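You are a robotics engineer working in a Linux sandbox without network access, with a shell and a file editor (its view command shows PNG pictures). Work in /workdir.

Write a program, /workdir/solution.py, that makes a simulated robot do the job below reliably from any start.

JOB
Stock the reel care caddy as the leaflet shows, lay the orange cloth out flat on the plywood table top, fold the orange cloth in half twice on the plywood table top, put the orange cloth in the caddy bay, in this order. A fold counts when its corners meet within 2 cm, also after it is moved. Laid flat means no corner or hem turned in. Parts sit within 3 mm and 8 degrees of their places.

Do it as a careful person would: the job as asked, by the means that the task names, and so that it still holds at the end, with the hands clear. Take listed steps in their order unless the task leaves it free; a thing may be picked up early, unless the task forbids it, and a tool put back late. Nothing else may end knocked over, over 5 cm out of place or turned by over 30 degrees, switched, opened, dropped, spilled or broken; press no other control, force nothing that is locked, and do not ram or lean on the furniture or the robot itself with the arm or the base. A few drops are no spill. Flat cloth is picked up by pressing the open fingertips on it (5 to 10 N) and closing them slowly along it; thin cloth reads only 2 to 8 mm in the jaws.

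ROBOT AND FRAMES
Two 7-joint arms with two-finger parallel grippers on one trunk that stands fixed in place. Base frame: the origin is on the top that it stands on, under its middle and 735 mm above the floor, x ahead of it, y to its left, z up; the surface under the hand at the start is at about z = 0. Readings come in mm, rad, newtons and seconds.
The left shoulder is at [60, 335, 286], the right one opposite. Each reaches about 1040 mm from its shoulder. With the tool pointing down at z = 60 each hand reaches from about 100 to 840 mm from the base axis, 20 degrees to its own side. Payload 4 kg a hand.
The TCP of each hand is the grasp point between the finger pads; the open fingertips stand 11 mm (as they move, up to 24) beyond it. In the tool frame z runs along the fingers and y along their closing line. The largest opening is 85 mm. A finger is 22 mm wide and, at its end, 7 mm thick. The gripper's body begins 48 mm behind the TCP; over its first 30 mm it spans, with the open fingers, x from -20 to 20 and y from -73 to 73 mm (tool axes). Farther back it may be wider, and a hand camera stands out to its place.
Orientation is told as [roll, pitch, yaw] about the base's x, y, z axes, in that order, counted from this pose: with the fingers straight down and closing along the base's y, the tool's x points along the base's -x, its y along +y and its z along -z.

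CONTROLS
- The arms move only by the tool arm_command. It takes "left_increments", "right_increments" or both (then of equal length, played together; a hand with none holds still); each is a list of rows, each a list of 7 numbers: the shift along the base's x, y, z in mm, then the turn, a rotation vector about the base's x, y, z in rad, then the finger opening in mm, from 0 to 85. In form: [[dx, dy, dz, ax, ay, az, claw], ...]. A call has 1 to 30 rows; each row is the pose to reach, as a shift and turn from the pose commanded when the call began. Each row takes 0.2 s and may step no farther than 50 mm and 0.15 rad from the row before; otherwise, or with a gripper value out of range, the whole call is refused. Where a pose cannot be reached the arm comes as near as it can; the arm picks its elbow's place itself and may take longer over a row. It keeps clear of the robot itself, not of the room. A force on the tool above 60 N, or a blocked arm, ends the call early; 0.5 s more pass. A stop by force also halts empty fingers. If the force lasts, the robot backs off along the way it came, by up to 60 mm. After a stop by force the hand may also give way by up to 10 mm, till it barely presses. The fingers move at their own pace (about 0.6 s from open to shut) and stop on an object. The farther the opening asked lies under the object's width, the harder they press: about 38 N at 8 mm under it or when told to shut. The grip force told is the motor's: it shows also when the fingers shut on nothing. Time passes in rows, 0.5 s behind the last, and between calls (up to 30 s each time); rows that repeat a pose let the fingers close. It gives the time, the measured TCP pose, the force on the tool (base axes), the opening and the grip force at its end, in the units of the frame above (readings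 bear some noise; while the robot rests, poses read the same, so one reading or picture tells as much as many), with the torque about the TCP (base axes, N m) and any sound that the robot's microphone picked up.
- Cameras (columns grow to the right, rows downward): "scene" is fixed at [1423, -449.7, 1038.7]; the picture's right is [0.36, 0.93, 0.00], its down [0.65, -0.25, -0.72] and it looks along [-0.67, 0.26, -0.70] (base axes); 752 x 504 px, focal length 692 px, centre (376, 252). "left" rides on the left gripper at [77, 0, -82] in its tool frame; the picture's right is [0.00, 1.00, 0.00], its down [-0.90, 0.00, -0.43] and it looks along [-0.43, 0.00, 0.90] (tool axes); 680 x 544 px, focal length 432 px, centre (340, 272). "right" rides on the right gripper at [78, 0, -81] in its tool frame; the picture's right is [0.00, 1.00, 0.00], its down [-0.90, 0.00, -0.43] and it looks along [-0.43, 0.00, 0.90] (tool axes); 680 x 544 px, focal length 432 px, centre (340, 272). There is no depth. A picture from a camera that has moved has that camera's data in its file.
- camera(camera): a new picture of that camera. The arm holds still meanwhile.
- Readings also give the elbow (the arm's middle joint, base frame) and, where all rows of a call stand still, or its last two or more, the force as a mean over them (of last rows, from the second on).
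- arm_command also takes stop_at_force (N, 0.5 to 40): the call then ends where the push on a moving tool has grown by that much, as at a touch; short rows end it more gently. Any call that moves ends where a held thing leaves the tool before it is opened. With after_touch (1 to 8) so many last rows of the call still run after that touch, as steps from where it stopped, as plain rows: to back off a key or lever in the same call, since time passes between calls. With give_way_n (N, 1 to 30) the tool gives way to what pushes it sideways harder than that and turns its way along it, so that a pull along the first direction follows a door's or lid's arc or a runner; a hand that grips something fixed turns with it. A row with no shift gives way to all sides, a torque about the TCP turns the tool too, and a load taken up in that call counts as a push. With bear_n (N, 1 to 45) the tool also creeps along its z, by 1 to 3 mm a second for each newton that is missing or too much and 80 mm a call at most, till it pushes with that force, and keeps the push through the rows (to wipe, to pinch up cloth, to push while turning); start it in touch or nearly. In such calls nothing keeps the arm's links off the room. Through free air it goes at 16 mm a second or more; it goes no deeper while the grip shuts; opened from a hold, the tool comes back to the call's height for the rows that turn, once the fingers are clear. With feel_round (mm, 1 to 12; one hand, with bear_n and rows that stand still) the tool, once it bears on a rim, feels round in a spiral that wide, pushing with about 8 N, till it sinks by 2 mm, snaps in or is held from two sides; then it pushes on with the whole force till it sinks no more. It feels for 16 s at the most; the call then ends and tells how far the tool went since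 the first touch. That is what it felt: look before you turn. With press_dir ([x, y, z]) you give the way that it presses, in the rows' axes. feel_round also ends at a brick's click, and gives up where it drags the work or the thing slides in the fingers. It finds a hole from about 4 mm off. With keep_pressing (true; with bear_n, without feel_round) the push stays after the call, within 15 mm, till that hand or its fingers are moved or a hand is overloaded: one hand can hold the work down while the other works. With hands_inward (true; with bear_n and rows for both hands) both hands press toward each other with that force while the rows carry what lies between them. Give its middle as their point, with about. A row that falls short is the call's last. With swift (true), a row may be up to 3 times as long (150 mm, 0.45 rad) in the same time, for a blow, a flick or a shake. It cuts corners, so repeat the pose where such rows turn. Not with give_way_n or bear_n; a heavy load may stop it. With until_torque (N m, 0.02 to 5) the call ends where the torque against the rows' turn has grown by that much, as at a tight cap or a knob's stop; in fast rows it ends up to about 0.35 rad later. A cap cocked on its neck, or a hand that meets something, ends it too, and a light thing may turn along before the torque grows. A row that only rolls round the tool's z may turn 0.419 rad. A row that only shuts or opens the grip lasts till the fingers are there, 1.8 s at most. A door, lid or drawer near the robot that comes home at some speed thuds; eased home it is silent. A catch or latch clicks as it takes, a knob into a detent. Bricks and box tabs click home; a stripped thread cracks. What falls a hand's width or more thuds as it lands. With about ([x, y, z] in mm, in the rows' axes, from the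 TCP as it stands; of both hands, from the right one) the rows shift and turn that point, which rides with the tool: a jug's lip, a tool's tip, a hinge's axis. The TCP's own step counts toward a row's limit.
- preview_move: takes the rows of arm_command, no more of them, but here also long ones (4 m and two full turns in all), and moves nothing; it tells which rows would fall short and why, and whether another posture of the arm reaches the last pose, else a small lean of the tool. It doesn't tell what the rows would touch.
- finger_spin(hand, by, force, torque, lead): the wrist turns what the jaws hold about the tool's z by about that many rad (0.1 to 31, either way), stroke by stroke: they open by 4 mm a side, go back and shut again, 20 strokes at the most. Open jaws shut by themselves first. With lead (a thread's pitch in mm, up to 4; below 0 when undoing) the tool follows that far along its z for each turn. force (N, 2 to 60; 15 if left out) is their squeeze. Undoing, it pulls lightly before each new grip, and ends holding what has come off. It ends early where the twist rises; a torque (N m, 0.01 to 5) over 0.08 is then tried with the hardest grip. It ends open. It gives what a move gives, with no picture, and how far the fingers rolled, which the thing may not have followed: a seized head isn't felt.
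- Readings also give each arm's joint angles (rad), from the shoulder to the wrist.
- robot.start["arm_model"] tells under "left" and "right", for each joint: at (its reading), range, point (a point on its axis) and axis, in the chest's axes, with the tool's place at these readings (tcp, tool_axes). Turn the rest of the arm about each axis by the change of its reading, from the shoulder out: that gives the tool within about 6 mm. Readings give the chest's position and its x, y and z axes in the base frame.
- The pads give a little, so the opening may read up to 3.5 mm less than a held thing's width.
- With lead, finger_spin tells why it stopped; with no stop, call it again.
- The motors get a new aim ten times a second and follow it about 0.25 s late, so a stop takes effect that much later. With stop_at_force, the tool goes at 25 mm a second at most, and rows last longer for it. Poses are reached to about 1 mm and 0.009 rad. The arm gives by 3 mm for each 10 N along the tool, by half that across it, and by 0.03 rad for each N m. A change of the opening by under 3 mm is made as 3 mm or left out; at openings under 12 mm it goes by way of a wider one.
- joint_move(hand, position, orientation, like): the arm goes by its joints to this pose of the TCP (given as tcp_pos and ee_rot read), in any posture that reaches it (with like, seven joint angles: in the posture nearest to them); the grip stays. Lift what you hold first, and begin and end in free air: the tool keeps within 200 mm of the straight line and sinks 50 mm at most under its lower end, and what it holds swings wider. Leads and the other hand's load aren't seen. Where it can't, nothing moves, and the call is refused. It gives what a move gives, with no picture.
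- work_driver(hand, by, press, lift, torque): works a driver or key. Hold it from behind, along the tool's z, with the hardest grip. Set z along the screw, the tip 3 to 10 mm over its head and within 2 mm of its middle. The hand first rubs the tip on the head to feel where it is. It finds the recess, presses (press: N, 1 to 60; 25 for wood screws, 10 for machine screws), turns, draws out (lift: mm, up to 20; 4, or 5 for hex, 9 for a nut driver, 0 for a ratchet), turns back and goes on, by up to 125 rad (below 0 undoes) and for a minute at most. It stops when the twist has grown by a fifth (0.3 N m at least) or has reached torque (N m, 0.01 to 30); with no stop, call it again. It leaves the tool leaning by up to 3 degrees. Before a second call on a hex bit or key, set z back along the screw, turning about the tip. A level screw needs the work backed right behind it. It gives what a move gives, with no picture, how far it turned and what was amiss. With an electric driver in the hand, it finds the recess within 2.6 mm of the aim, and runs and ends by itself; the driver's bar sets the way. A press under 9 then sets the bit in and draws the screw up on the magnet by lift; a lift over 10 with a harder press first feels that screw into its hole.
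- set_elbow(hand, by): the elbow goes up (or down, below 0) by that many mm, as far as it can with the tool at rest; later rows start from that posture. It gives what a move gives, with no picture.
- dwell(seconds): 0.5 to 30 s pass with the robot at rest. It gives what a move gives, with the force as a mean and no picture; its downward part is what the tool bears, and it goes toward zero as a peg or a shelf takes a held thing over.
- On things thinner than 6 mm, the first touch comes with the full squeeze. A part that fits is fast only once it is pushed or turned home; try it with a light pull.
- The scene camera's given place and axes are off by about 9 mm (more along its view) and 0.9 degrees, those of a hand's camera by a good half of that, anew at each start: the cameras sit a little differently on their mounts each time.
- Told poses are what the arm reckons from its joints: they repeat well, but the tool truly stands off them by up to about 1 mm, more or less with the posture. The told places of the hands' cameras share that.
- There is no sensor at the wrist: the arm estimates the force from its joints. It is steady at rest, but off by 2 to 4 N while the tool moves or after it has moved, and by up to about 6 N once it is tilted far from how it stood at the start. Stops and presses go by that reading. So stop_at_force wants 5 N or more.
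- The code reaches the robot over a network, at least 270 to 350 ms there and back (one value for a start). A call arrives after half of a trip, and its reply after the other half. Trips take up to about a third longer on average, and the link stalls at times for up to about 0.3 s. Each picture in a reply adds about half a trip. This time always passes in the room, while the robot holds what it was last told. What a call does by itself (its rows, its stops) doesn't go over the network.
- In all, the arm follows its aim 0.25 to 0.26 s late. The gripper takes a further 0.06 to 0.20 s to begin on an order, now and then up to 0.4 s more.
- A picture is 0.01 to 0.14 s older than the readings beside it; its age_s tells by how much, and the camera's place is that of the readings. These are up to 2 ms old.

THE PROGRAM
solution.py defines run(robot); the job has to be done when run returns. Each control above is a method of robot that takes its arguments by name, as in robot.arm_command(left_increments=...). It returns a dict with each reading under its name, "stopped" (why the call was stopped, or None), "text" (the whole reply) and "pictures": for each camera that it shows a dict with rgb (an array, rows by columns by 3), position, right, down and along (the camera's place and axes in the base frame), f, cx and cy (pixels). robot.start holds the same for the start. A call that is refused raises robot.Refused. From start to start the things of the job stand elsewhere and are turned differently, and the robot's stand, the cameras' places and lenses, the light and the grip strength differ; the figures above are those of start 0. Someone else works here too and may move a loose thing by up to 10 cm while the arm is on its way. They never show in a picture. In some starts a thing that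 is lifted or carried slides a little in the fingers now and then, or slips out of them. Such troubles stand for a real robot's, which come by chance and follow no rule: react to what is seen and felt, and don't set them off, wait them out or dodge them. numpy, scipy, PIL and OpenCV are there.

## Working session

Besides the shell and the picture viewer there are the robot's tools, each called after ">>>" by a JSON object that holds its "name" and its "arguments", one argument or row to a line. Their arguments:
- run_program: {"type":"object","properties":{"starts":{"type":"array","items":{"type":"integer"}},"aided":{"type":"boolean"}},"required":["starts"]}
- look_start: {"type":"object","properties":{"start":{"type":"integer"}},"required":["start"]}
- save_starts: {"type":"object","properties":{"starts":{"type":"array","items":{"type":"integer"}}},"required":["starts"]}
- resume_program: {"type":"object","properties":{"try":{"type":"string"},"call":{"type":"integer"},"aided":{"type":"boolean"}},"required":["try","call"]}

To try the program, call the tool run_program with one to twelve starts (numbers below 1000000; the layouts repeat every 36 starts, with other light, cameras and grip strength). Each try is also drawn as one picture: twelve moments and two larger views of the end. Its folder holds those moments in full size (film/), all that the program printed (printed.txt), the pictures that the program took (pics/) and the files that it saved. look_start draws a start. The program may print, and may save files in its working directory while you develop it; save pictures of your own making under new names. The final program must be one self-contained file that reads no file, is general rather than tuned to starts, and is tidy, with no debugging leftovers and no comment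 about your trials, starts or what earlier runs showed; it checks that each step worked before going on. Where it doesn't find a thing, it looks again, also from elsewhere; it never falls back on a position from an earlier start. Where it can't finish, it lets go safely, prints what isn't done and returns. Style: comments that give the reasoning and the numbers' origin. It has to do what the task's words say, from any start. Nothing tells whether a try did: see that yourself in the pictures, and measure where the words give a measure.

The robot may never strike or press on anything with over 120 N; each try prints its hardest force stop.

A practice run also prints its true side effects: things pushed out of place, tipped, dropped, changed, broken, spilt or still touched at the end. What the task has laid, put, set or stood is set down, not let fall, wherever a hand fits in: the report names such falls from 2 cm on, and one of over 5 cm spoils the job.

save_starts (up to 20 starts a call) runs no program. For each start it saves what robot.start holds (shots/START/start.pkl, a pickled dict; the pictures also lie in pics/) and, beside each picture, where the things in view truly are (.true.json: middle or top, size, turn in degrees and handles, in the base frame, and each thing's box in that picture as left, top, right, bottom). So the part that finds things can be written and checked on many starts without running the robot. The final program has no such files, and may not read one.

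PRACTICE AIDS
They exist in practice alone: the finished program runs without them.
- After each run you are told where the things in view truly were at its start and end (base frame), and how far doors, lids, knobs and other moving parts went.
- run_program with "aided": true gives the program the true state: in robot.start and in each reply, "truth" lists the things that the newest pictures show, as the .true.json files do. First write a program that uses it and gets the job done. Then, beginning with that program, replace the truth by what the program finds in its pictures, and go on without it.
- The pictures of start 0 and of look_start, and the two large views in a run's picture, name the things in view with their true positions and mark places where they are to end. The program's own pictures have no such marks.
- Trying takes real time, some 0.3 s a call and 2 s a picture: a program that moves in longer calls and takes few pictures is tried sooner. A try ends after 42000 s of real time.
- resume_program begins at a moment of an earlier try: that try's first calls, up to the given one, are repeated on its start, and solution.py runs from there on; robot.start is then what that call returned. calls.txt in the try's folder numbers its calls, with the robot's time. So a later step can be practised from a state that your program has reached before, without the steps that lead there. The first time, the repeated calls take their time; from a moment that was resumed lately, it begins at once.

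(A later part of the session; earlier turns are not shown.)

```bash
cd /workdir; cat src/60_stock*
```

```text
# ---------------------------------------------------------------------------- stocking

SURE = 0.33             # likeness: a container in plain view gives over 0.4, other things under 0.3
GRIP_HEIGHT = 48.0      # TCP over the foot: the fingertips clear the rack, the palm the caps
HOVER = 80.0            # over the grip: the fingertips pass over all caps

Grip = namedtuple("Grip", "merit room pose")


def hole_of(part, caddy, z=HOLE_Z):
    return to_base(caddy, (HOLE_U[part.hole], HOLE_V, z))


def in_its_hole(view, maps, part, caddy):
    """Whether the picture shows the container upright and fully down in its own hole."""
    rim = hole_of(part, caddy, RACK_Z)
    down = sharpen(view, maps, sunk(part, RACK_Z - HOLE_Z), rim, UP)
    on_top = sharpen(view, maps, part, rim, UP)
    return down.score > max(0.28, on_top.score) and dist(down.foot, rim) < 3.5


def finger_balls(pose):
    """The two fingers and their links as centres and radii."""
    balls = np.array([[0, side * (pose[6] / 2 + out), z, r] for side in (-1, 1) for out, z, r in
                      ((4, 14, 8), (5, 0, 10), (8, -15, 12), (20, -35, 17))])
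    return pose[:3] + balls[:, :3] @ axes_of(pose).T, balls[:, 3]


def in_tool(pose, sighting):
    """The sighting in the tool frame, once the pads have centred the container between them."""
    R = axes_of(pose)
    return Sighting((sighting.foot - pose[:3]) @ R * [1, 0, 1],
                    unit(sighting.axis @ R * [1, 0, 1]), sighting.score)


def upright(held, foot, facing, opening):
    """The pose that has the held container upright with its foot there."""
    pose = pose_at(foot, facing, toward(facing) * np.arctan2(held.axis[0], -held.axis[2]), opening)
    return changed(pose, by=-axes_of(pose) @ held.foot)


class Stocking:
    """Stands the containers in their holes, one after the other."""

    def __init__(self, rig, bench):
        self.rig, self.bench = rig, bench
        self.seen = {}        # by hole: the last sighting of each container that is still out
        self.seated = set()
        self.refuted = []     # (hole, foot) of sightings that a close look didn't bear out

    def hand_for(self, *points):
        """The arm on the bay's side works clear of the leaflet; it is taken if it reaches."""
        def strain(hand):
            spans = [dist(p[:2], SHOULDER[hand][:2]) for p in points]
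            behind = from_base(self.bench.frame(), SHOULDER[hand])[1] > 0
            return max(0, max(spans) - 690, SHORTEST - min(spans)) + behind

        return min(HANDS, key=strain)

    def look(self, hand):
        view = self.rig.look(hand)
        return view, paint_maps(view, self.bench.white[hand])

    def missing(self):
        return [part for part in PARTS if part.hole not in self.seated | set(self.seen)]

    def known(self):
        return {hole: Sighting(hole_of(PARTS[hole], self.bench.frame()), UP, 1.0)
                for hole in self.seated} | self.seen

    def gap(self, part, centres, radii):
        """How far these balls keep off the other containers, each taken as a chain of balls."""
        balls = [[0, 0, -1000, 0]]
        for hole, (foot, axis, _) in self.known().items():
            r, height = PARTS[hole].radius, height_of(PARTS[hole])
            if hole != part.hole:
                balls += [[*(foot + axis * s), r] for s in np.linspace(r / 2, height - r / 2, 9)]
        balls = np.array(balls)
        return (np.linalg.norm(centres[:, None] - balls[:, :3], axis=2)
                - balls[:, 3] - radii[:, None]).min()

    def spot_all(self, hand, centre):
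        """Note where one new picture shows the containers that are missing."""
        view, maps = self.look(hand)
        self.bench.follow_caddy(hand, view)
        caddy = self.bench.caddy[hand]
        rests = places(caddy, centre, 200, 3.0)
        rests = rests[np.where(rests[:, 2] > 0, True, self.bench.room_at(rests) > 10)]
        for hole, sighting in self.known().items():
            blank_out(view, maps, PARTS[hole], sighting)
        # The black and the white one come last: the others' caps and labels look like them.
        for part in sorted(self.missing(), key=lambda p: p.bands[0][2] in ("black", "white")):
            here = rests
            for foot in (foot for hole, foot in self.refuted if hole == part.hole):
                here = here[np.linalg.norm(here - foot, axis=1) > 25]
            sighting = find_standing(view, maps, part, here)
            if sighting.score < 0.45:
                if in_its_hole(view, maps, part, caddy):
                    self.seated.add(part.hole)
                    continue
                sighting = max(sighting, find_lying(view, maps, part, here), key=lambda s: s.score)
            if sighting.score > SURE:
                self.seen[part.hole] = sighting
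                blank_out(view, maps, part, sighting)

    def search(self):
        """Look at the bay from several sides, then round the caddy, till all containers show."""
        self.seen = {}
        for u, v in ((0, -26), (0, 90), (0, -230), (240, 0), (-240, 0)):
            spot = to_base(self.bench.frame(), (u, v, 0))
            hand = self.hand_for(spot)
            park(self.rig, self.bench, other(hand))
            for turned in (-1.1, 1.1, 0, -1.9, 1.9):
                # From 70 mm beyond the spot the camera looks back at it and sees things' sides.
                beyond = 70 * toward(heading(outward(hand, spot)) + turned)
                pose = above(hand, at(spot + beyond, 290), turned)
                if can_take(hand, pose) and self.bench.clearance(hand, pose) > 20:
                    travel(self.rig, self.bench, hand, pose)
                    self.spot_all(hand, spot)
                if not self.missing():
                    return
        self.refuted = []

    def top_grips(self, hand, part, foot):
        """Grips from above; closing across the rack's line is best, as so it goes in the hole."""
        along = self.bench.caddy[hand][2]
        for angle in np.radians(np.arange(-90, 91, 15)):
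            pose = reaching(hand, pose_at(foot + UP * GRIP_HEIGHT, along + angle,
                                          opening=2 * part.radius + 23))
            if can_take(hand, pose):
                room = min(self.gap(part, *finger_balls(pose)),
                           self.bench.clearance(hand, pose) + 10, 6)
                yield Grip(room - abs(angle), room, pose)

    def side_grips(self, hand, part, sighting):
        """Grips across a fallen container, with the fingers leaning toward its foot."""
        caddy, (foot, axis, _) = self.bench.caddy[hand], sighting
        along, body = unit(at(axis, 0)), [z for z, r, _ in part.bands if r == part.radius][-1]
        across = np.cross(UP, along)
        for lean, back, s, aside in itertools.product(
                np.radians([45, 35, 25, 15]), (0, np.pi), (min(body - 10, 42), 26), (0, -7, 7)):
            point = foot + axis * s
            pose = pose_at(point + across * aside, heading(along) + back, -along * lean,
                           2 * part.radius + 21)
            pose[:3] -= 10 * axes_of(pose)[:, 2]
            # The shut fingertips stay 2 mm off whatever lies under them.
            tips = [point + across * (aside + side * (part.radius + out))
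                    for side in (-1, 1) for out in (12, 18)]
            lowest = floor_under(caddy, np.array(tips)).max() + 2
            raised = max(0, lowest + tip_drop(changed(pose, opening=2 * part.radius)) - pose[2])
            pose[2] += raised
            if can_take(hand, pose) and lowest < point[2] + part.radius / 3:
                balls = [np.concatenate(pair) for pair in
                         zip(finger_balls(pose), (b[1:] for b in arm_balls(hand, pose)))]
                room = min(self.gap(part, *balls), self.bench.clearance(hand, pose) + 22, 8)
                yield Grip(room + 4 * lean - 0.2 * raised - 0.1 * abs(aside) + 0.05 * s, room, pose)

    def best_grip(self, hand, part, sighting):
        grips = (self.top_grips(hand, part, sighting.foot) if sighting.axis[2] == 1
                 else self.side_grips(hand, part, sighting))
        return max(grips, key=lambda grip: grip.merit, default=Grip(-np.inf, -np.inf, None))

    def close_on(self, hand, part):
        rig, width = self.rig, 2 * part.radius
        # 5 mm under its width presses with about 20 N: enough, and no harm to a thin tube.
        rig.go(hand, *(changed(rig.pose(hand), opening=width + d) for d in (5, -5)))
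        return self.holds(hand, part)

    def holds(self, hand, part):
        return (self.rig.read[hand + "_grip_force"] > 8
                and abs(self.rig.width(hand) - 2 * part.radius) < 4)

    def let_go(self, hand, part):
        rig = self.rig
        here = changed(rig.pose(hand), opening=max(rig.opening[hand], 2 * part.radius + 13))
        rig.go(hand, here)
        back = here[:3] - axes_of(here)[:, 2] * HOVER   # out along the fingers
        rig.go(hand, reaching(hand, pose_at(back, here[3], here[4:6], here[6])))

    def look_at_grip(self, hand, part, held):
        view, maps = self.look(hand)
        return view, find_in_grip(view, maps, part, self.rig.pose(hand), held)

    def stand_at(self, hand, part, held, foot, facing):
        """Carry what is held over the caps to that place, set it down upright and let go."""
        rig, opening = self.rig, self.rig.opening[hand]
        high = upright(held, at(foot, TALLEST + 25), facing, opening)
        rig.go(hand, changed(rig.pose(hand), z=max(high[2], 190)), high, step=25)
        if self.holds(hand, part):
            held = self.look_at_grip(hand, part, held)[1]
            rig.go(hand, upright(held, foot + 20 * UP, facing, opening), step=25)
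            rig.feel_down(hand, upright(held, foot - 6 * UP, facing, opening), 6)
        self.let_go(hand, part)

    def take(self, hand, part):
        """Grip the standing container; gives its sighting in the tool frame, or None."""
        rig, foot = self.rig, self.seen[part.hole].foot
        grip = self.best_grip(hand, part, self.seen[part.hole]).pose
        # Someone may move it at any time: look from above, and again from between the fingers.
        # From 20 mm aside the camera sees enough of even the squat jar's side.
        hover = changed(grip, opening=WIDE, by=UP * HOVER + 20 * toward(grip[3]))
        travel(rig, self.bench, hand, reaching(hand, hover))
        sighting = find_standing(*self.look(hand), part, places(self.bench.caddy[hand], foot, 21, 2))
        if sighting.score < SURE:
            self.refuted.append((part.hole, foot))
            return None
        self.seen[part.hole], grip = sighting, changed(grip, by=sighting.foot - foot)
        rig.go(hand, reaching(hand, changed(grip, by=UP * HOVER)))
        if rig.feel_down(hand, grip, 8):
            sighting = sharpen(*self.look(hand), part, sighting.foot, UP)
            # The palm hides the cap now, so the likeness is lower.
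            if sighting.score > 0.2 and self.close_on(hand, part):
                return in_tool(rig.pose(hand), sighting)
        self.let_go(hand, part)
        return None

    def low_way(self, part, start):
        """A way for the foot, just over the rack, between the others to its hole; or None."""
        caddy = self.bench.frame()
        across = toward(caddy[2] + np.pi / 2) * (part.radius + 4)
        outline = np.array([UP * 10, UP * 30, UP * 45 + across, UP * 45 - across])
        radii = np.array([part.radius, part.radius, 13, 13])

        def room(way):
            points = np.concatenate([np.linspace(a, b, 16) for a, b in zip(way, way[1:])])
            return self.gap(part, (points[:, None] + outline).reshape(-1, 3), np.tile(radii, 48))

        # Over to a lane that runs along the rack, down that lane, and square to the hole.
        end = HOLE_U[part.hole]
        ways = [np.vstack([start, to_base(caddy, [[u, v, z], [end, v, z], [end, HOLE_V, z]])])
                for u, v, z in grid((0, 20), (130, 70), 10, start[2]).reshape(-1, 3)]
        best = max(ways, key=lambda way: min(room(way), 8) - 0.01 * sum(map(dist, way, way[1:])))
        return best if room(best) > 3 else None

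    def carry(self, hand, part, held):
        """Bring the container over its hole, the foot 14 mm over the rim."""
        rig, caddy, grip = self.rig, self.bench.caddy[hand], self.rig.pose(hand)
        start, end, way = self.seen[part.hole].foot, hole_of(part, caddy, RACK_Z + 14), None
        # Carried low it has little way to fall; otherwise it goes over all the caps.
        if abs(wrap(caddy[2] - grip[3])) < 0.1 and not self.missing() and start[2] == BAY_Z:
            way = self.low_way(part, at(start, end[2]))
        if way is not None:
            rig.go(hand, *(upright(held, p, caddy[2], grip[6]) for p in way), stop_at_force=10)
        if way is None or dist(rig.pose(hand)[:3], upright(held, end, caddy[2], 0)[:3]) > 5:
            high = upright(held, at(end, max(TALLEST, start[2]) + 22), caddy[2], grip[6])
            if self.holds(hand, part):
                rig.go(hand, changed(rig.pose(hand), z=high[2]), high,
                       upright(held, end + 10 * UP, caddy[2], grip[6]), step=25)

    def insert(self, hand, part, held):
        """Lower the container into its hole and let go; gives None then, else how it is held."""
        rig, opening = self.rig, self.rig.opening[hand]
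        for attempt in range(3):
            if not self.holds(hand, part):
                break
            # It may have slid on the way, and the caddy stands loose: look at both.
            view, held = self.look_at_grip(hand, part, held)
            if not self.bench.check_caddy(hand, view):
                break
            caddy = self.bench.caddy[hand]
            over, down = (upright(held, hole_of(part, caddy, z), caddy[2], opening)
                          for z in (RACK_Z + 5, HOLE_Z - 8))
            rig.go(hand, changed(over, z=max(over[2], rig.pose(hand)[2])))
            rig.go(hand, over, down, stop_at_force=6)
            if attempt and rig.pose(hand)[2] > down[2] + 14 and self.holds(hand, part):
                rig.go(hand, rig.pose(hand), bear_n=8, feel_round=3)
                rig.go(hand, changed(rig.pose(hand), z=down[2]), stop_at_force=6)
            if rig.pose(hand)[2] < down[2] + 14:   # on the rim it would be 28 mm short
                self.let_go(hand, part)
                return None
            rig.go(hand, changed(rig.pose(hand), z=over[2] + 8))
        return held

    def seat(self, hand, part):
        rig, bench, held = self.rig, self.bench, self.take(hand, part)
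        if held is None:
            return
        self.refuted, facing = [], rig.pose(hand)[3]
        self.carry(hand, part, held)
        held = self.insert(hand, part, held)
        if held is None:
            rig.go(hand, changed(rig.pose(hand), opening=WIDE, by=15 * toward(bench.caddy[hand][2])))
            view, maps = self.look(hand)
            if bench.check_caddy(hand, view) and in_its_hole(view, maps, part, bench.caddy[hand]):
                self.seated.add(part.hole)
        elif self.holds(hand, part):
            self.stand_at(hand, part, held, self.seen[part.hole].foot, facing)   # to start afresh
        else:
            self.let_go(hand, part)

    def stand_up(self, hand, part):
        """Pick up a fallen container, turn it upright and stand it on the free table top."""
        rig, bench, sighting, looks = self.rig, self.bench, self.seen[part.hole], []
        middle = sighting.foot + sighting.axis * height_of(part) / 2
        for turned in (-1.2, 1.2):
            beyond = 10 * toward(heading(outward(hand, middle)) + turned)
            travel(rig, bench, hand, above(hand, at(middle + beyond, 150), turned))
            looks.append(self.look(hand))
        sighting = fit_freely(looks, part, sighting)
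        grip = self.best_grip(hand, part, sighting).pose
        if sighting.score < 0.28 or grip is None:
            self.refuted.append((part.hole, self.seen[part.hole].foot))
            return
        travel(rig, bench, hand, reaching(hand, changed(grip, z=TALLEST + 50)))
        if not rig.feel_down(hand, grip, 7):
            rig.go(hand, changed(rig.pose(hand), by=3 * UP))
        if not self.close_on(hand, part):
            self.let_go(hand, part)
            return
        self.refuted, grip, options = [], rig.pose(hand), []
        held = in_tool(grip, sighting)
        for foot, facing in itertools.product(places(bench.frame(), bench.frame(), 280, 40),
                                              np.radians(np.arange(0, 360, 30))):
            if (bench.room_at(foot) > 60 and 350 < dist(foot[:2], SHOULDER[hand][:2]) < 660
                    and abs(from_base(bench.frame(), foot)[0]) < 220):   # short of the cloth
                pose = upright(held, foot, facing, grip[6])
                if all(can_take(hand, changed(pose, by=UP * up)) for up in (0, 140)):
                    room = min(bench.clearance(hand, pose, TALLEST),
                               self.gap(part, *arm_balls(hand, pose)), 30)
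                    options.append((room - 0.02 * dist(foot, middle)
                                    - 3 * abs(wrap(facing - grip[3])), foot, facing))
        if options:
            self.stand_at(hand, part, held, *max(options, key=lambda option: option[0])[1:])
        else:
            self.let_go(hand, part)

    def stock(self):
        """Go on till all containers stand in their holes."""
        for _ in range(4 * len(PARTS)):
            if self.missing():
                self.search()
            jobs = [(self.hand_for(sighting.foot, hole_of(PARTS[hole], self.bench.frame())),
                     PARTS[hole], sighting) for hole, sighting in sorted(self.seen.items())]
            # In the leaflet's order, except that one which is hemmed in waits for the others.
            rooms = [min(self.best_grip(*job).room, 0) for job in jobs]
            if not jobs or max(rooms) < -15:
                break
            hand, part, sighting = jobs[np.argmax(rooms)]
            park(self.rig, self.bench, other(hand))
            (self.seat if sighting.axis[2] == 1 else self.stand_up)(hand, part)
            del self.seen[part.hole]
        left = [part.name for part in PARTS if part.hole not in self.seated]
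        if left:
            raise Trouble("not in the caddy's holes: " + ", ".join(left))
```

```bash
cd /workdir; cat dev/laby.py dev/l8.py dev/l6.py; cat dev/hook.py dev/build.sh
```

```text
def own(): return np.array(PROXY.truth["orange cloth"]["own_corners"])
def peek(tag, trail=None, cam='scene'):
    RIG.note(RIG.robot.camera(camera=cam)); t = PROXY.truth['orange cloth']; o = own(); D = np.linalg.norm(o[:, None] - o, axis=2)
    r = o - o.mean(0)
    if trail is not None: r = r @ np.array([trail, np.cross(UP, trail), UP]).T
    print('TRUTH #%d %-12s' % (PROXY.n, tag), 'gaps', sorted(int(D[i, j]) for i in range(4) for j in range(i)), 'x', r[:, 0].round().astype(int).tolist(), 'y', r[:, 1].round().astype(int).tolist(), 'z', o[:, 2].astype(int).tolist(), 'at', o.mean(0)[:2].round().tolist(), 'top', t['top_z'], 'open', t['lies_open'], 'w', [round(RIG.width(h), 1) for h in HANDS])
def resume_rig(robot, run):
    global RIG
    rig = RIG = Rig(robot); bench = load_state(rig, f'/workdir/runs/{run}/state.pkl'); save_state(rig, bench)
    for hand in HANDS: rig.opening[hand] = 85.0 if rig.width(hand) > 80 else 0.0 if rig.width(hand) < 12 else rig.width(hand)
    F = Folding.__new__(Folding); F.rig, F.bench, F.spot, F.lane = rig, bench, None, None
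    return rig, bench, F
def hem_pinches(bench, outline, quad, offset=27, inset=13):
    options = []
    for a, b in zip(quad, np.roll(quad, -1, 0)):
        along = unit(at(b - a, 0)); inward = np.cross(UP, along); ends = []
        for corner, way in ((a, along), (b, -along)):
            spots = [at(corner, 0) + way * (offset + k) + inward * (inset + k / 2) for k in range(0, 30, 2)]
            ends.append([Spot(0, next((p for p in spots if outline.inside(p - way * 23) > 2), spots[-1]), heading(along))])
        options += [(cost, poses, a, b) for cost, poses in itertools.islice(pinch_pairs(bench, ends, 40.0), 6)
                    if all(toward(q[3]) @ inward < 0 for q in poses.values()) and (poses['right'][:3] - poses['left'][:3])[1] < -150]
    return cheapest(options)
def lay_fold(F, outline, end, trail, look=True):
    rig, bench = F.rig, F.bench
    cost, poses, a, b = hem_pinches(bench, outline, outline.quad())[0]; print('NOTE layfold', cost, poses, a, b)
    hold = F.pinch(poses); peek('pinched')
    along = unit(at(b - a, 0)); inward = np.cross(UP, along); rel = hold.middle - at((a + b) / 2, 0)
    offs = rel @ along, rel @ inward, wrap(hold.heading - heading(along)); print('offs', offs, hold.span)
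    hd = hold.heading + wrap(heading(trail) - heading(inward)); m0, h0 = hold.middle, hold.heading
    P = lambda s, z: (end + trail * s + UP * z, hd)
    F.carry(hold, [(at(m0, 40), h0), (at(m0, 170), h0), P(-105, 328)]); rig.wait(0.5); peek('hang')
    F.carry(hold, [P(-95, 312), P(-20, 280), P(213, 145), P(140, 132)], step=20)
    for h in HANDS: peek('lower', None, h)
    o = own(); low = o[np.argsort(o[:, 2])[:2]]; side = np.cross(trail, UP)
    low = low[np.argsort(low @ side)]; print('low', low, dist(*low))
    al = unit(at(low[1] - low[0], 0)); inw = np.cross(UP, al)
    end2 = at(low.mean(0), 0) + al * offs[0] + inw * offs[1]; hd2 = hd + wrap(heading(al) + offs[2] - hd)
    F.carry(hold, [(end2 + inw * s + UP * z, hd2) for s, z in ((135, 128), (90, 103), (45, 62), (12, 25), (0, 14))], step=18); peek('laid')
    F.smooth_out(HANDS, 48); F.spot = end2 + inw * 70
def mid_pinch(F, outline, hand='right', shift=0.0):
    quad = outline.quad(); k = int(dist(quad[0], quad[1]) < dist(quad[1], quad[2])); a, b, c, d = np.roll(quad, -k, 0)
    along = unit(at(b + c - a - d, 0)); print('strip', quad[:, :2].round().tolist())
    pose = pinch_poses(F.bench, hand, [Spot(0, at(quad.mean(0), 0) + np.cross(UP, along) * shift, heading(along))], WIDE)[0][1]; print('NOTE pinch2', pose)
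    return F.pinch({hand: pose})
def end_pinches(bench, quad, opening=85.0, inset=50, side=25):
    options = []
    for k in range(4):
        a, b, c, d = np.roll(quad, -k, 0)
        if dist(a, b) > dist(b, c): continue
        along = unit(at(b - a, 0)); inward = np.cross(UP, along)
        ends = [[Spot(0, at(p, 0) + way * side + inward * inset, heading(inward))] for p, way in ((a, along), (b, -along))]
        options += [(cost, poses, a, b) for cost, poses in itertools.islice(pinch_pairs(bench, ends, opening), 3)]
    return cheapest(options)
def pinch_with(F, poses, shift, force=8):
    rig = F.rig; hover = {hand: reaching(hand, changed(pose, by=70 * UP)) for hand, pose in poses.items()}
    print('travel', travel_both(rig, F.bench, {hand: hover.get(hand, parking(hand)) for hand in HANDS}))
    for up, step in ((22, 45), (7, 8)): rig.move({hand: [changed(pose, by=up * UP)] for hand, pose in poses.items()}, step)
    opening = max(pose[6] for pose in poses.values())
    F.bear({hand: (0, shift) for hand in poses}, force, int(opening / 8))
    hold = Hold({hand: rig.pose(hand) for hand in poses})
    rig.move({hand: [changed(rig.pose(hand), by=12 * UP)] for hand in poses}); return hold
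def unpinch(F, hands, opening, shift, force=5):
    rig = F.rig; rig.move({hand: [changed(rig.pose(hand), by=-6 * UP)] for hand in hands}, 8)
    F.bear({hand: (opening, shift) for hand in hands}, force, 8); F.withdraw(hands, opening)
def lab_slide(F, hand, places, opening=70, force=5):
    rig = F.rig; poses = []
    for p, facing in places:
        poses.append(next(q for q in (touching(at(p, 2), facing, toward(facing) * l, opening) for l in np.arange(0, 0.8, 0.04)) if can_take(hand, q)))
    print('slide', np.array(poses))
    F.alone(hand, reaching(hand, changed(poses[0], by=60 * UP))); rig.go(hand, changed(poses[0], by=22 * UP)); rig.go(hand, changed(poses[0], by=4 * UP), step=8)
    rig.move({hand: [rig.pose(hand)] * 5 + [changed(q, by=4 * UP) for q in poses[1:]]}, 20, bear_n=force, press_dir=[0, 0, -1])
    print('slid to', rig.pose(hand)); rig.go(hand, changed(rig.pose(hand), by=25 * UP), reaching(hand, changed(rig.pose(hand), by=70 * UP)))
def nodded(F, hold, places, step=18):
    """places: (middle, heading, nod vector)"""
    base = hold.leans; stations = []
    for p, a, nod in places:
        hold.leans = [l + turn(-a) @ nod for l in base]; stations.append(hold.poses(p, a))
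    hold.leans = base; r = F.rig.move({h: [s[h] for s in stations] for h in hold.hands}, step); hold.middle, hold.heading = places[-1][:2]
    if r: print('nodded stop', r)
def pinned(point, out, facing, opening, diff, side=np.zeros(3)):
    """Inner fingertip at the point; the outer one diff lower."""
    pose = pose_at(point, facing, -out * min(diff / (opening + 7), 0.08) + side, opening)
    x, y, z = axes_of(pose).T
    return changed(pose, by=-z * (24 - 13 * (max(opening - 10, 0) / 75) ** 2) + y * np.sign(y @ out) * (opening / 2 + 3.5))
def scoop(F, jobs, out, opening=60, diff=2.5, top=3.0, force=8, look=False):
    """jobs: hand -> (point of the hem, facing)"""
    rig = F.rig; inner = {h: at(p - out * (opening - 4 + 3.5), top) for h, (p, f) in jobs.items()}
    P = lambda h, w: pinned(inner[h], out, jobs[h][1], w, diff)
    hover = {h: reaching(h, changed(P(h, opening), by=70 * UP)) for h in jobs}
    print('travel', travel_both(rig, F.bench, {h: hover.get(h, parking(h)) for h in HANDS}), [P(h, opening) for h in jobs])
    for up, step in ((22, 45), (4, 8)): rig.move({h: [changed(P(h, opening), by=up * UP)] for h in jobs}, step)
    if look:
        for h in jobs: peek('before', -out, h)
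    ws = [opening] * 8 + list(np.arange(opening - 5, 9, -6)) + [0, 0]
    rig.move({h: [changed(P(h, w), by=4 * UP) for w in ws] for h in jobs}, bear_n=force, press_dir=[0, 0, -1])
    print('closed at', [rig.pose(h) - P(h, 0) for h in jobs])
    hold = Hold({h: rig.pose(h) for h in jobs})
    rig.move({h: [changed(rig.pose(h), by=10 * UP)] for h in jobs}); return hold
def unscoop(F, hands, out, opening=60, force=4):
    rig = F.rig
    rig.move({h: [changed(rig.pose(h), by=-6 * UP)] for h in hands}, 8)
    F.bear({h: (opening, out * opening / 2) for h in hands}, force, 8); F.withdraw(hands, opening)
def pose_of(R, tip, opening):
    lean = unit(R[:2, 2]) * np.arccos(np.clip(-R[2, 2], -1, 1))
    pose = pose_at(tip - 24 * R[:, 2], 0, lean, opening); pose[3] = heading(leaning(pose).T @ R[:, 0]); return pose
def pitched(forward, pitch, yaw, side):
    """Tool axes: fingers along forward (turned by yaw), then pitched down about the hem."""
    z = turn(yaw) @ forward; x = np.cross(z, UP) * side
    return Rot.from_rotvec(np.cross(UP, forward) * pitch).as_matrix() @ np.column_stack([x, np.cross(z, x), z])
EDGE = -397.0
def bring(F, pick, x, first=None, height=360):
    """pick(quad) -> way the side to overhang faces now"""
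    Y = np.eye(3)[1]
    for k in range(4):
        ol = F.look(height); q = ol.quad(); out = pick(q) if k == 0 else -Y
        q = np.roll(q, -np.argmax((q + np.roll(q, -1, 0)) @ out), 0); near, far = at(q[:2].mean(0), 0), at(q[2:].mean(0), 0); fwd = np.cross(UP, unit(at(q[1] - q[0], 0))); peek('bring', Y); print(q[:, :2].round().tolist())
        want = np.array([x, EDGE - 22, 0]); turned = wrap(np.pi / 2 - heading(fwd))
        if abs(near[1] - want[1]) < 6 and abs(turned) < 0.15 or k == 3: return near, far, fwd
        f0 = heading(fwd); f0 = f0 - np.pi if f0 + max(turned, 0) > 2.3 else f0; back = 70
        if abs(turned) > 0.4: places = [(near + fwd * back, f0), (want + Y * 150, f0 + turned / 2), (want + Y * (back + 40), f0 + turned)]
        else: places = [(near + fwd * back, f0), (want + Y * back, f0 + turned)]
        lab_slide(F, 'right', places); F.spot = want + Y * dist(near, far) / 2
def edge_grip(F, near, fwd, aside, yaw):
    rig, H = F.rig, 'right'; g = near + np.cross(fwd, UP) * aside; g = g + fwd * (EDGE - 2 - 11 * abs(np.sin(yaw)) - g[1]) / fwd[1]; depth = (g - near) @ fwd; print('grip', g, depth)
    P = lambda s, z, deg, w=0: pose_of(pitched(fwd, np.radians(deg), yaw, 1), g + fwd * s + UP * z, w)
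    F.alone(H, P(-40, 130, 60, 50)); rig.go(H, P(-45, 60, 25, 50), P(-35, 2, 12, 50)); rig.go(H, P(0, 2, 12, 50), step=12); peek('at edge', fwd, H)
    rig.go(H, *[P(0, 2, 12, w) for w in (34, 20, 0, 0)]); peek('gripped', fwd, H); return P, depth
def flip(F, near, far, fwd, aside, yaw):
    rig, H = F.rig, 'right'; P, depth = edge_grip(F, near, fwd, aside, yaw); total = (far - near) @ fwd - 2 * depth
    rig.go(H, P(8, 25, 45), P(30, 52, 80), step=15); peek('lifted', fwd)
    rig.go(H, P(70, 75, 90), P(130, 85, 90), step=15); peek('upright', fwd); peek('upright', fwd, H)
    rig.go(H, P(190, 75, 90), P(total - 40, 52, 92), step=15); peek('over', fwd); peek('over', fwd, H)
    rig.go(H, P(total - 18, 26, 108), P(total - 3, 13, 130), step=10); peek('down', fwd)
    rig.go(H, P(total - 1, 14, 130, 12), P(total - 1, 14, 130, 12), P(total + 35, 14, 130, 12), P(total + 45, 80, 110, 12), step=10); peek('released', fwd)
    F.spot = far - 70 * fwd
def dev_run(robot):
    rig, bench, F = resume_rig(robot, '033_start6'); X, Y = np.eye(3)[:2]; F.spot = np.array([685., -180, 0]); H = 'right'
    for pick, aside in ((lambda q: -Y, 8), (lambda q: X, -15)):
        near, far, fwd = bring(F, pick, 600., height=320)
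        P, depth = edge_grip(F, near, fwd, aside, -0.2); L = (far - near) @ fwd - depth
        rig.go(H, P(8, 30, 45), P(35, 90, 80), P(70, L + 45, 90), step=20); peek('hang', Y); peek('hang', Y, H)
        Q = lambda s, z, deg, w=0: pose_of(pitched(X, np.radians(deg), -0.2, 1), np.array([520. + s, -260, z]), w)
        rig.go(H, Q(L + 55, L + 45, 90), step=25); rig.wait(0.5); peek('hang', X)
        rig.go(H, Q(L + 50, L + 15, 90), Q(L + 10, L - 25, 90), Q(70, 65, 85), Q(25, 28, 72), Q(0, 11, 55), step=15); peek('laid', X)
        rig.go(H, Q(-1, 12, 55, 16), Q(-1, 12, 55, 16), Q(-28, 14, 55, 16), Q(-35, 80, 70, 16), step=10); peek('released', X); F.spot = np.array([590., -260, 0])
    ol = F.look(280); peek('end', X)
def dev_run(robot):
    rig, bench, F = resume_rig(robot, '033_start6'); X, Y = np.eye(3)[:2]; F.spot = np.array([665., -28, 0]); EDGE = -397.0; H = 'right'
    def ends(q):
        q = sorted(q, key=lambda p: p[1]); near, far = sorted(q[:2], key=lambda p: p[0]), sorted(q[2:], key=lambda p: p[0]); return at(np.mean(near, 0), 0), at(np.mean(far, 0), 0)
    for k in range(2):
        ol = F.look(360); near, far = ends(ol.quad()); fwd = unit(far - near); peek('strip', Y); print(ol.quad())
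        want = np.array([682., EDGE - 22, 0])
        if abs(near[1] - want[1]) < 2.5: break
        lab_slide(F, H, [(near + fwd * 70, heading(fwd)), (want + Y * 70, np.pi / 2)]); F.spot = want + 140 * Y
    else:
        ol = F.look(360); near, far = ends(ol.quad()); fwd = unit(far - near); peek('strip', Y); print(ol.quad())
    across = np.cross(fwd, UP); g = near + across * 12; g = g + fwd * (EDGE - 7 - g[1]) / fwd[1]; depth = (g - near) @ fwd; print('grip', g, depth)
    yaw = -0.35; P = lambda s, z, deg, w=0: pose_of(pitched(fwd, np.radians(deg), yaw, 1), g + fwd * s + UP * z, w)
    F.alone(H, P(-40, 130, 60, 44)); rig.go(H, P(-45, 60, 25, 44), P(-35, 2, 12, 44)); rig.go(H, P(0, 2, 12, 44), step=12); peek('at edge', Y, H)
    rig.go(H, *[P(0, 2, 12, w) for w in (32, 20, 0, 0)]); peek('gripped', Y, H)
    total = (far - near) @ fwd - 2 * depth
    rig.go(H, P(8, 25, 45), P(30, 52, 80), step=15); peek('lifted', Y)
    rig.go(H, P(70, 75, 90), P(130, 85, 90), step=15); peek('upright', Y); peek('upright', Y, H)
    rig.go(H, P(190, 75, 90), P(total - 40, 52, 92), step=15); peek('over', Y); peek('over', Y, H)
    rig.go(H, P(total - 18, 26, 108), P(total - 3, 13, 130), step=10); peek('down', Y)
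    rig.go(H, P(total - 1, 14, 130, 12), P(total - 1, 14, 130, 12), P(total + 35, 14, 130, 12), P(total + 45, 80, 110, 12), step=10); peek('released', Y)
    F.spot = far - 70 * fwd; ol = F.look(280); peek('fold2', Y); print(ol.excess(SIDE / 2, SIDE / 2), ol.quad())


# ======================= dev harness
import sys, os, time, pickle, traceback
np.set_printoptions(precision=2, suppress=True, linewidth=200)
class _Proxy:
    def __init__(s, robot):
        s.r, s.start, s.Refused, s.n, s.np, s.t0 = robot, robot.start, robot.Refused, 0, 0, time.time(); s.truth = {}
        s.keep(robot.start)
    def keep(s, rep):
        for t in rep.get('truth') or []: s.truth[t['name']] = t
    def __getattr__(s, name):
        f = getattr(s.r, name)
        def call(**kw):
            s.n += 1
            try: rep = f(**kw)
            except s.Refused as e:
                print('  #REFUSED', name, e); s.n -= 1; raise
            s.keep(rep)
            if name == 'camera':
                cam = kw['camera']; s.last = rep['pictures'][cam]; pic = dict(s.last); s.np += 1
                pic['truth'] = rep.get('truth'); pic['cam'] = cam; pic['read'] = {k: v for k, v in rep.items() if k not in ('pictures', 'truth')}
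                pic['rgb'] = cv2.imencode('.jpg', np.ascontiguousarray(pic['rgb']), [1, 97, cv2.IMWRITE_JPEG_SAMPLING_FACTOR, 0x111111])[1]
                pickle.dump(pic, open('c%03d.pkl' % s.n, 'wb')); print('  #%d picture %s' % (s.n, cam))
            elif name != 'preview_move':
                hands = [h for h in HANDS if h + '_increments' in kw or kw.get('hand') == h] or []
                opts = {k: v for k, v in kw.items() if 'increments' not in k and k not in ('hand', 'position', 'orientation', 'like')}
                o = '  #%d %.0fs/%.0fr %s %s' % (s.n, rep.get('clock', 0), time.time() - s.t0, name if name != 'arm_command' else '', opts or '')
                for h in hands:
                    o += ' | %s %s F%s w%.1f g%.0f q3,5,6,7 %s ez%d' % (h[0], np.round(rep[h + '_tcp_pos'], 1), np.round(rep[h + '_force']).astype(int), rep[h + '_gripper_width'], rep[h + '_grip_force'], np.round(np.array(rep[h + '_joint angles'])[[2, 4, 5, 6]], 1), rep[h + '_elbow'][2])
                if rep.get('stopped'): o += ' STOP: ' + rep['stopped'][:110]
                for l in rep.get('text', '').split('\n'):
                    if any(w in l.lower() for w in ('sound', 'heard', 'thud', 'short', 'felt', 'note')): o += ' TXT: ' + l[:160]
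                print(o)
            return rep
        return call
_run = run
def run(robot):
    global PROXY
    out = sys.stdout; sys.stdout = open('log.txt', 'w', buffering=1); PROXY = _Proxy(robot)
    try: (dev_run if 'dev_run' in globals() else _run)(PROXY)
    except Exception:
        traceback.print_exc(file=sys.stdout); print(traceback.format_exc()[-300:], file=out)
    sys.stdout = out
def save_state(rig, bench, name='state.pkl'):
    pickle.dump(dict(mount=rig.mount, bench=vars(bench)), open(name, 'wb'))
def load_state(rig, path):
    d = pickle.load(open(path, 'rb')); rig.mount = d['mount']; bench = Bench(); vars(bench).update(d['bench']); return bench
_survey = survey
def survey(rig):
    bench = _survey(rig); save_state(rig, bench)
    print('survey', bench.caddy, bench.leaflet, rig.mount)
    return bench
def _show(x):
    if isinstance(x, Sighting): return 'S(%s %s %.2f)' % (np.round(x.foot, 1), np.round(x.axis, 2), x.score)
    if isinstance(x, Part): return x.name
    if isinstance(x, (float, np.floating)): return '%.2f' % x
    if isinstance(x, (tuple, list)): return '(' + ', '.join(map(_show, x[:6])) + ')'
    if isinstance(x, np.ndarray): return str(np.round(x, 2)) if x.size < 13 else 'arr'
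    if isinstance(x, (str, int, bool, np.bool_, type(None))): return str(x)
    return '.'
def trace(owner, name, args=True):
    f = owner[name] if isinstance(owner, dict) else getattr(owner, name)
    def g(*a, **k):
        t = time.process_time(); r = f(*a, **k)
        print('%s(%s) -> %s [%.1fs]' % (name, ', '.join(x for x in map(_show, a) if x not in ('.', 'arr')) if args else '', _show(r), time.process_time() - t)); return r
    owner.__setitem__(name, g) if isinstance(owner, dict) else setattr(owner, name, g)
for _n in ('find_in_grip', 'fit_freely', 'find_standing', 'find_lying', 'in_its_hole'): trace(globals(), _n)
for _n in ('take', 'insert', 'stand_at'): trace(Stocking, _n)
_fr = fit_rack
def fit_rack(view, pose, free_height=False):
    r = _fr(view, pose, free_height); print('fit_rack %.2f' % r[0], np.round((r[1] - pose) * [1, 1, 100], 2)); return r
#!/bin/bash
# build.sh [dev experiment file]: without 'final', the dev harness is appended
cd /workdir
if [ "$1" == final ]; then cat src/*.py > solution.py; else cat src/*.py dev/hook.py $@ > solution.py; fi
python3 -c "import solution" && rm -rf __pycache__ && wc -l solution.py
```

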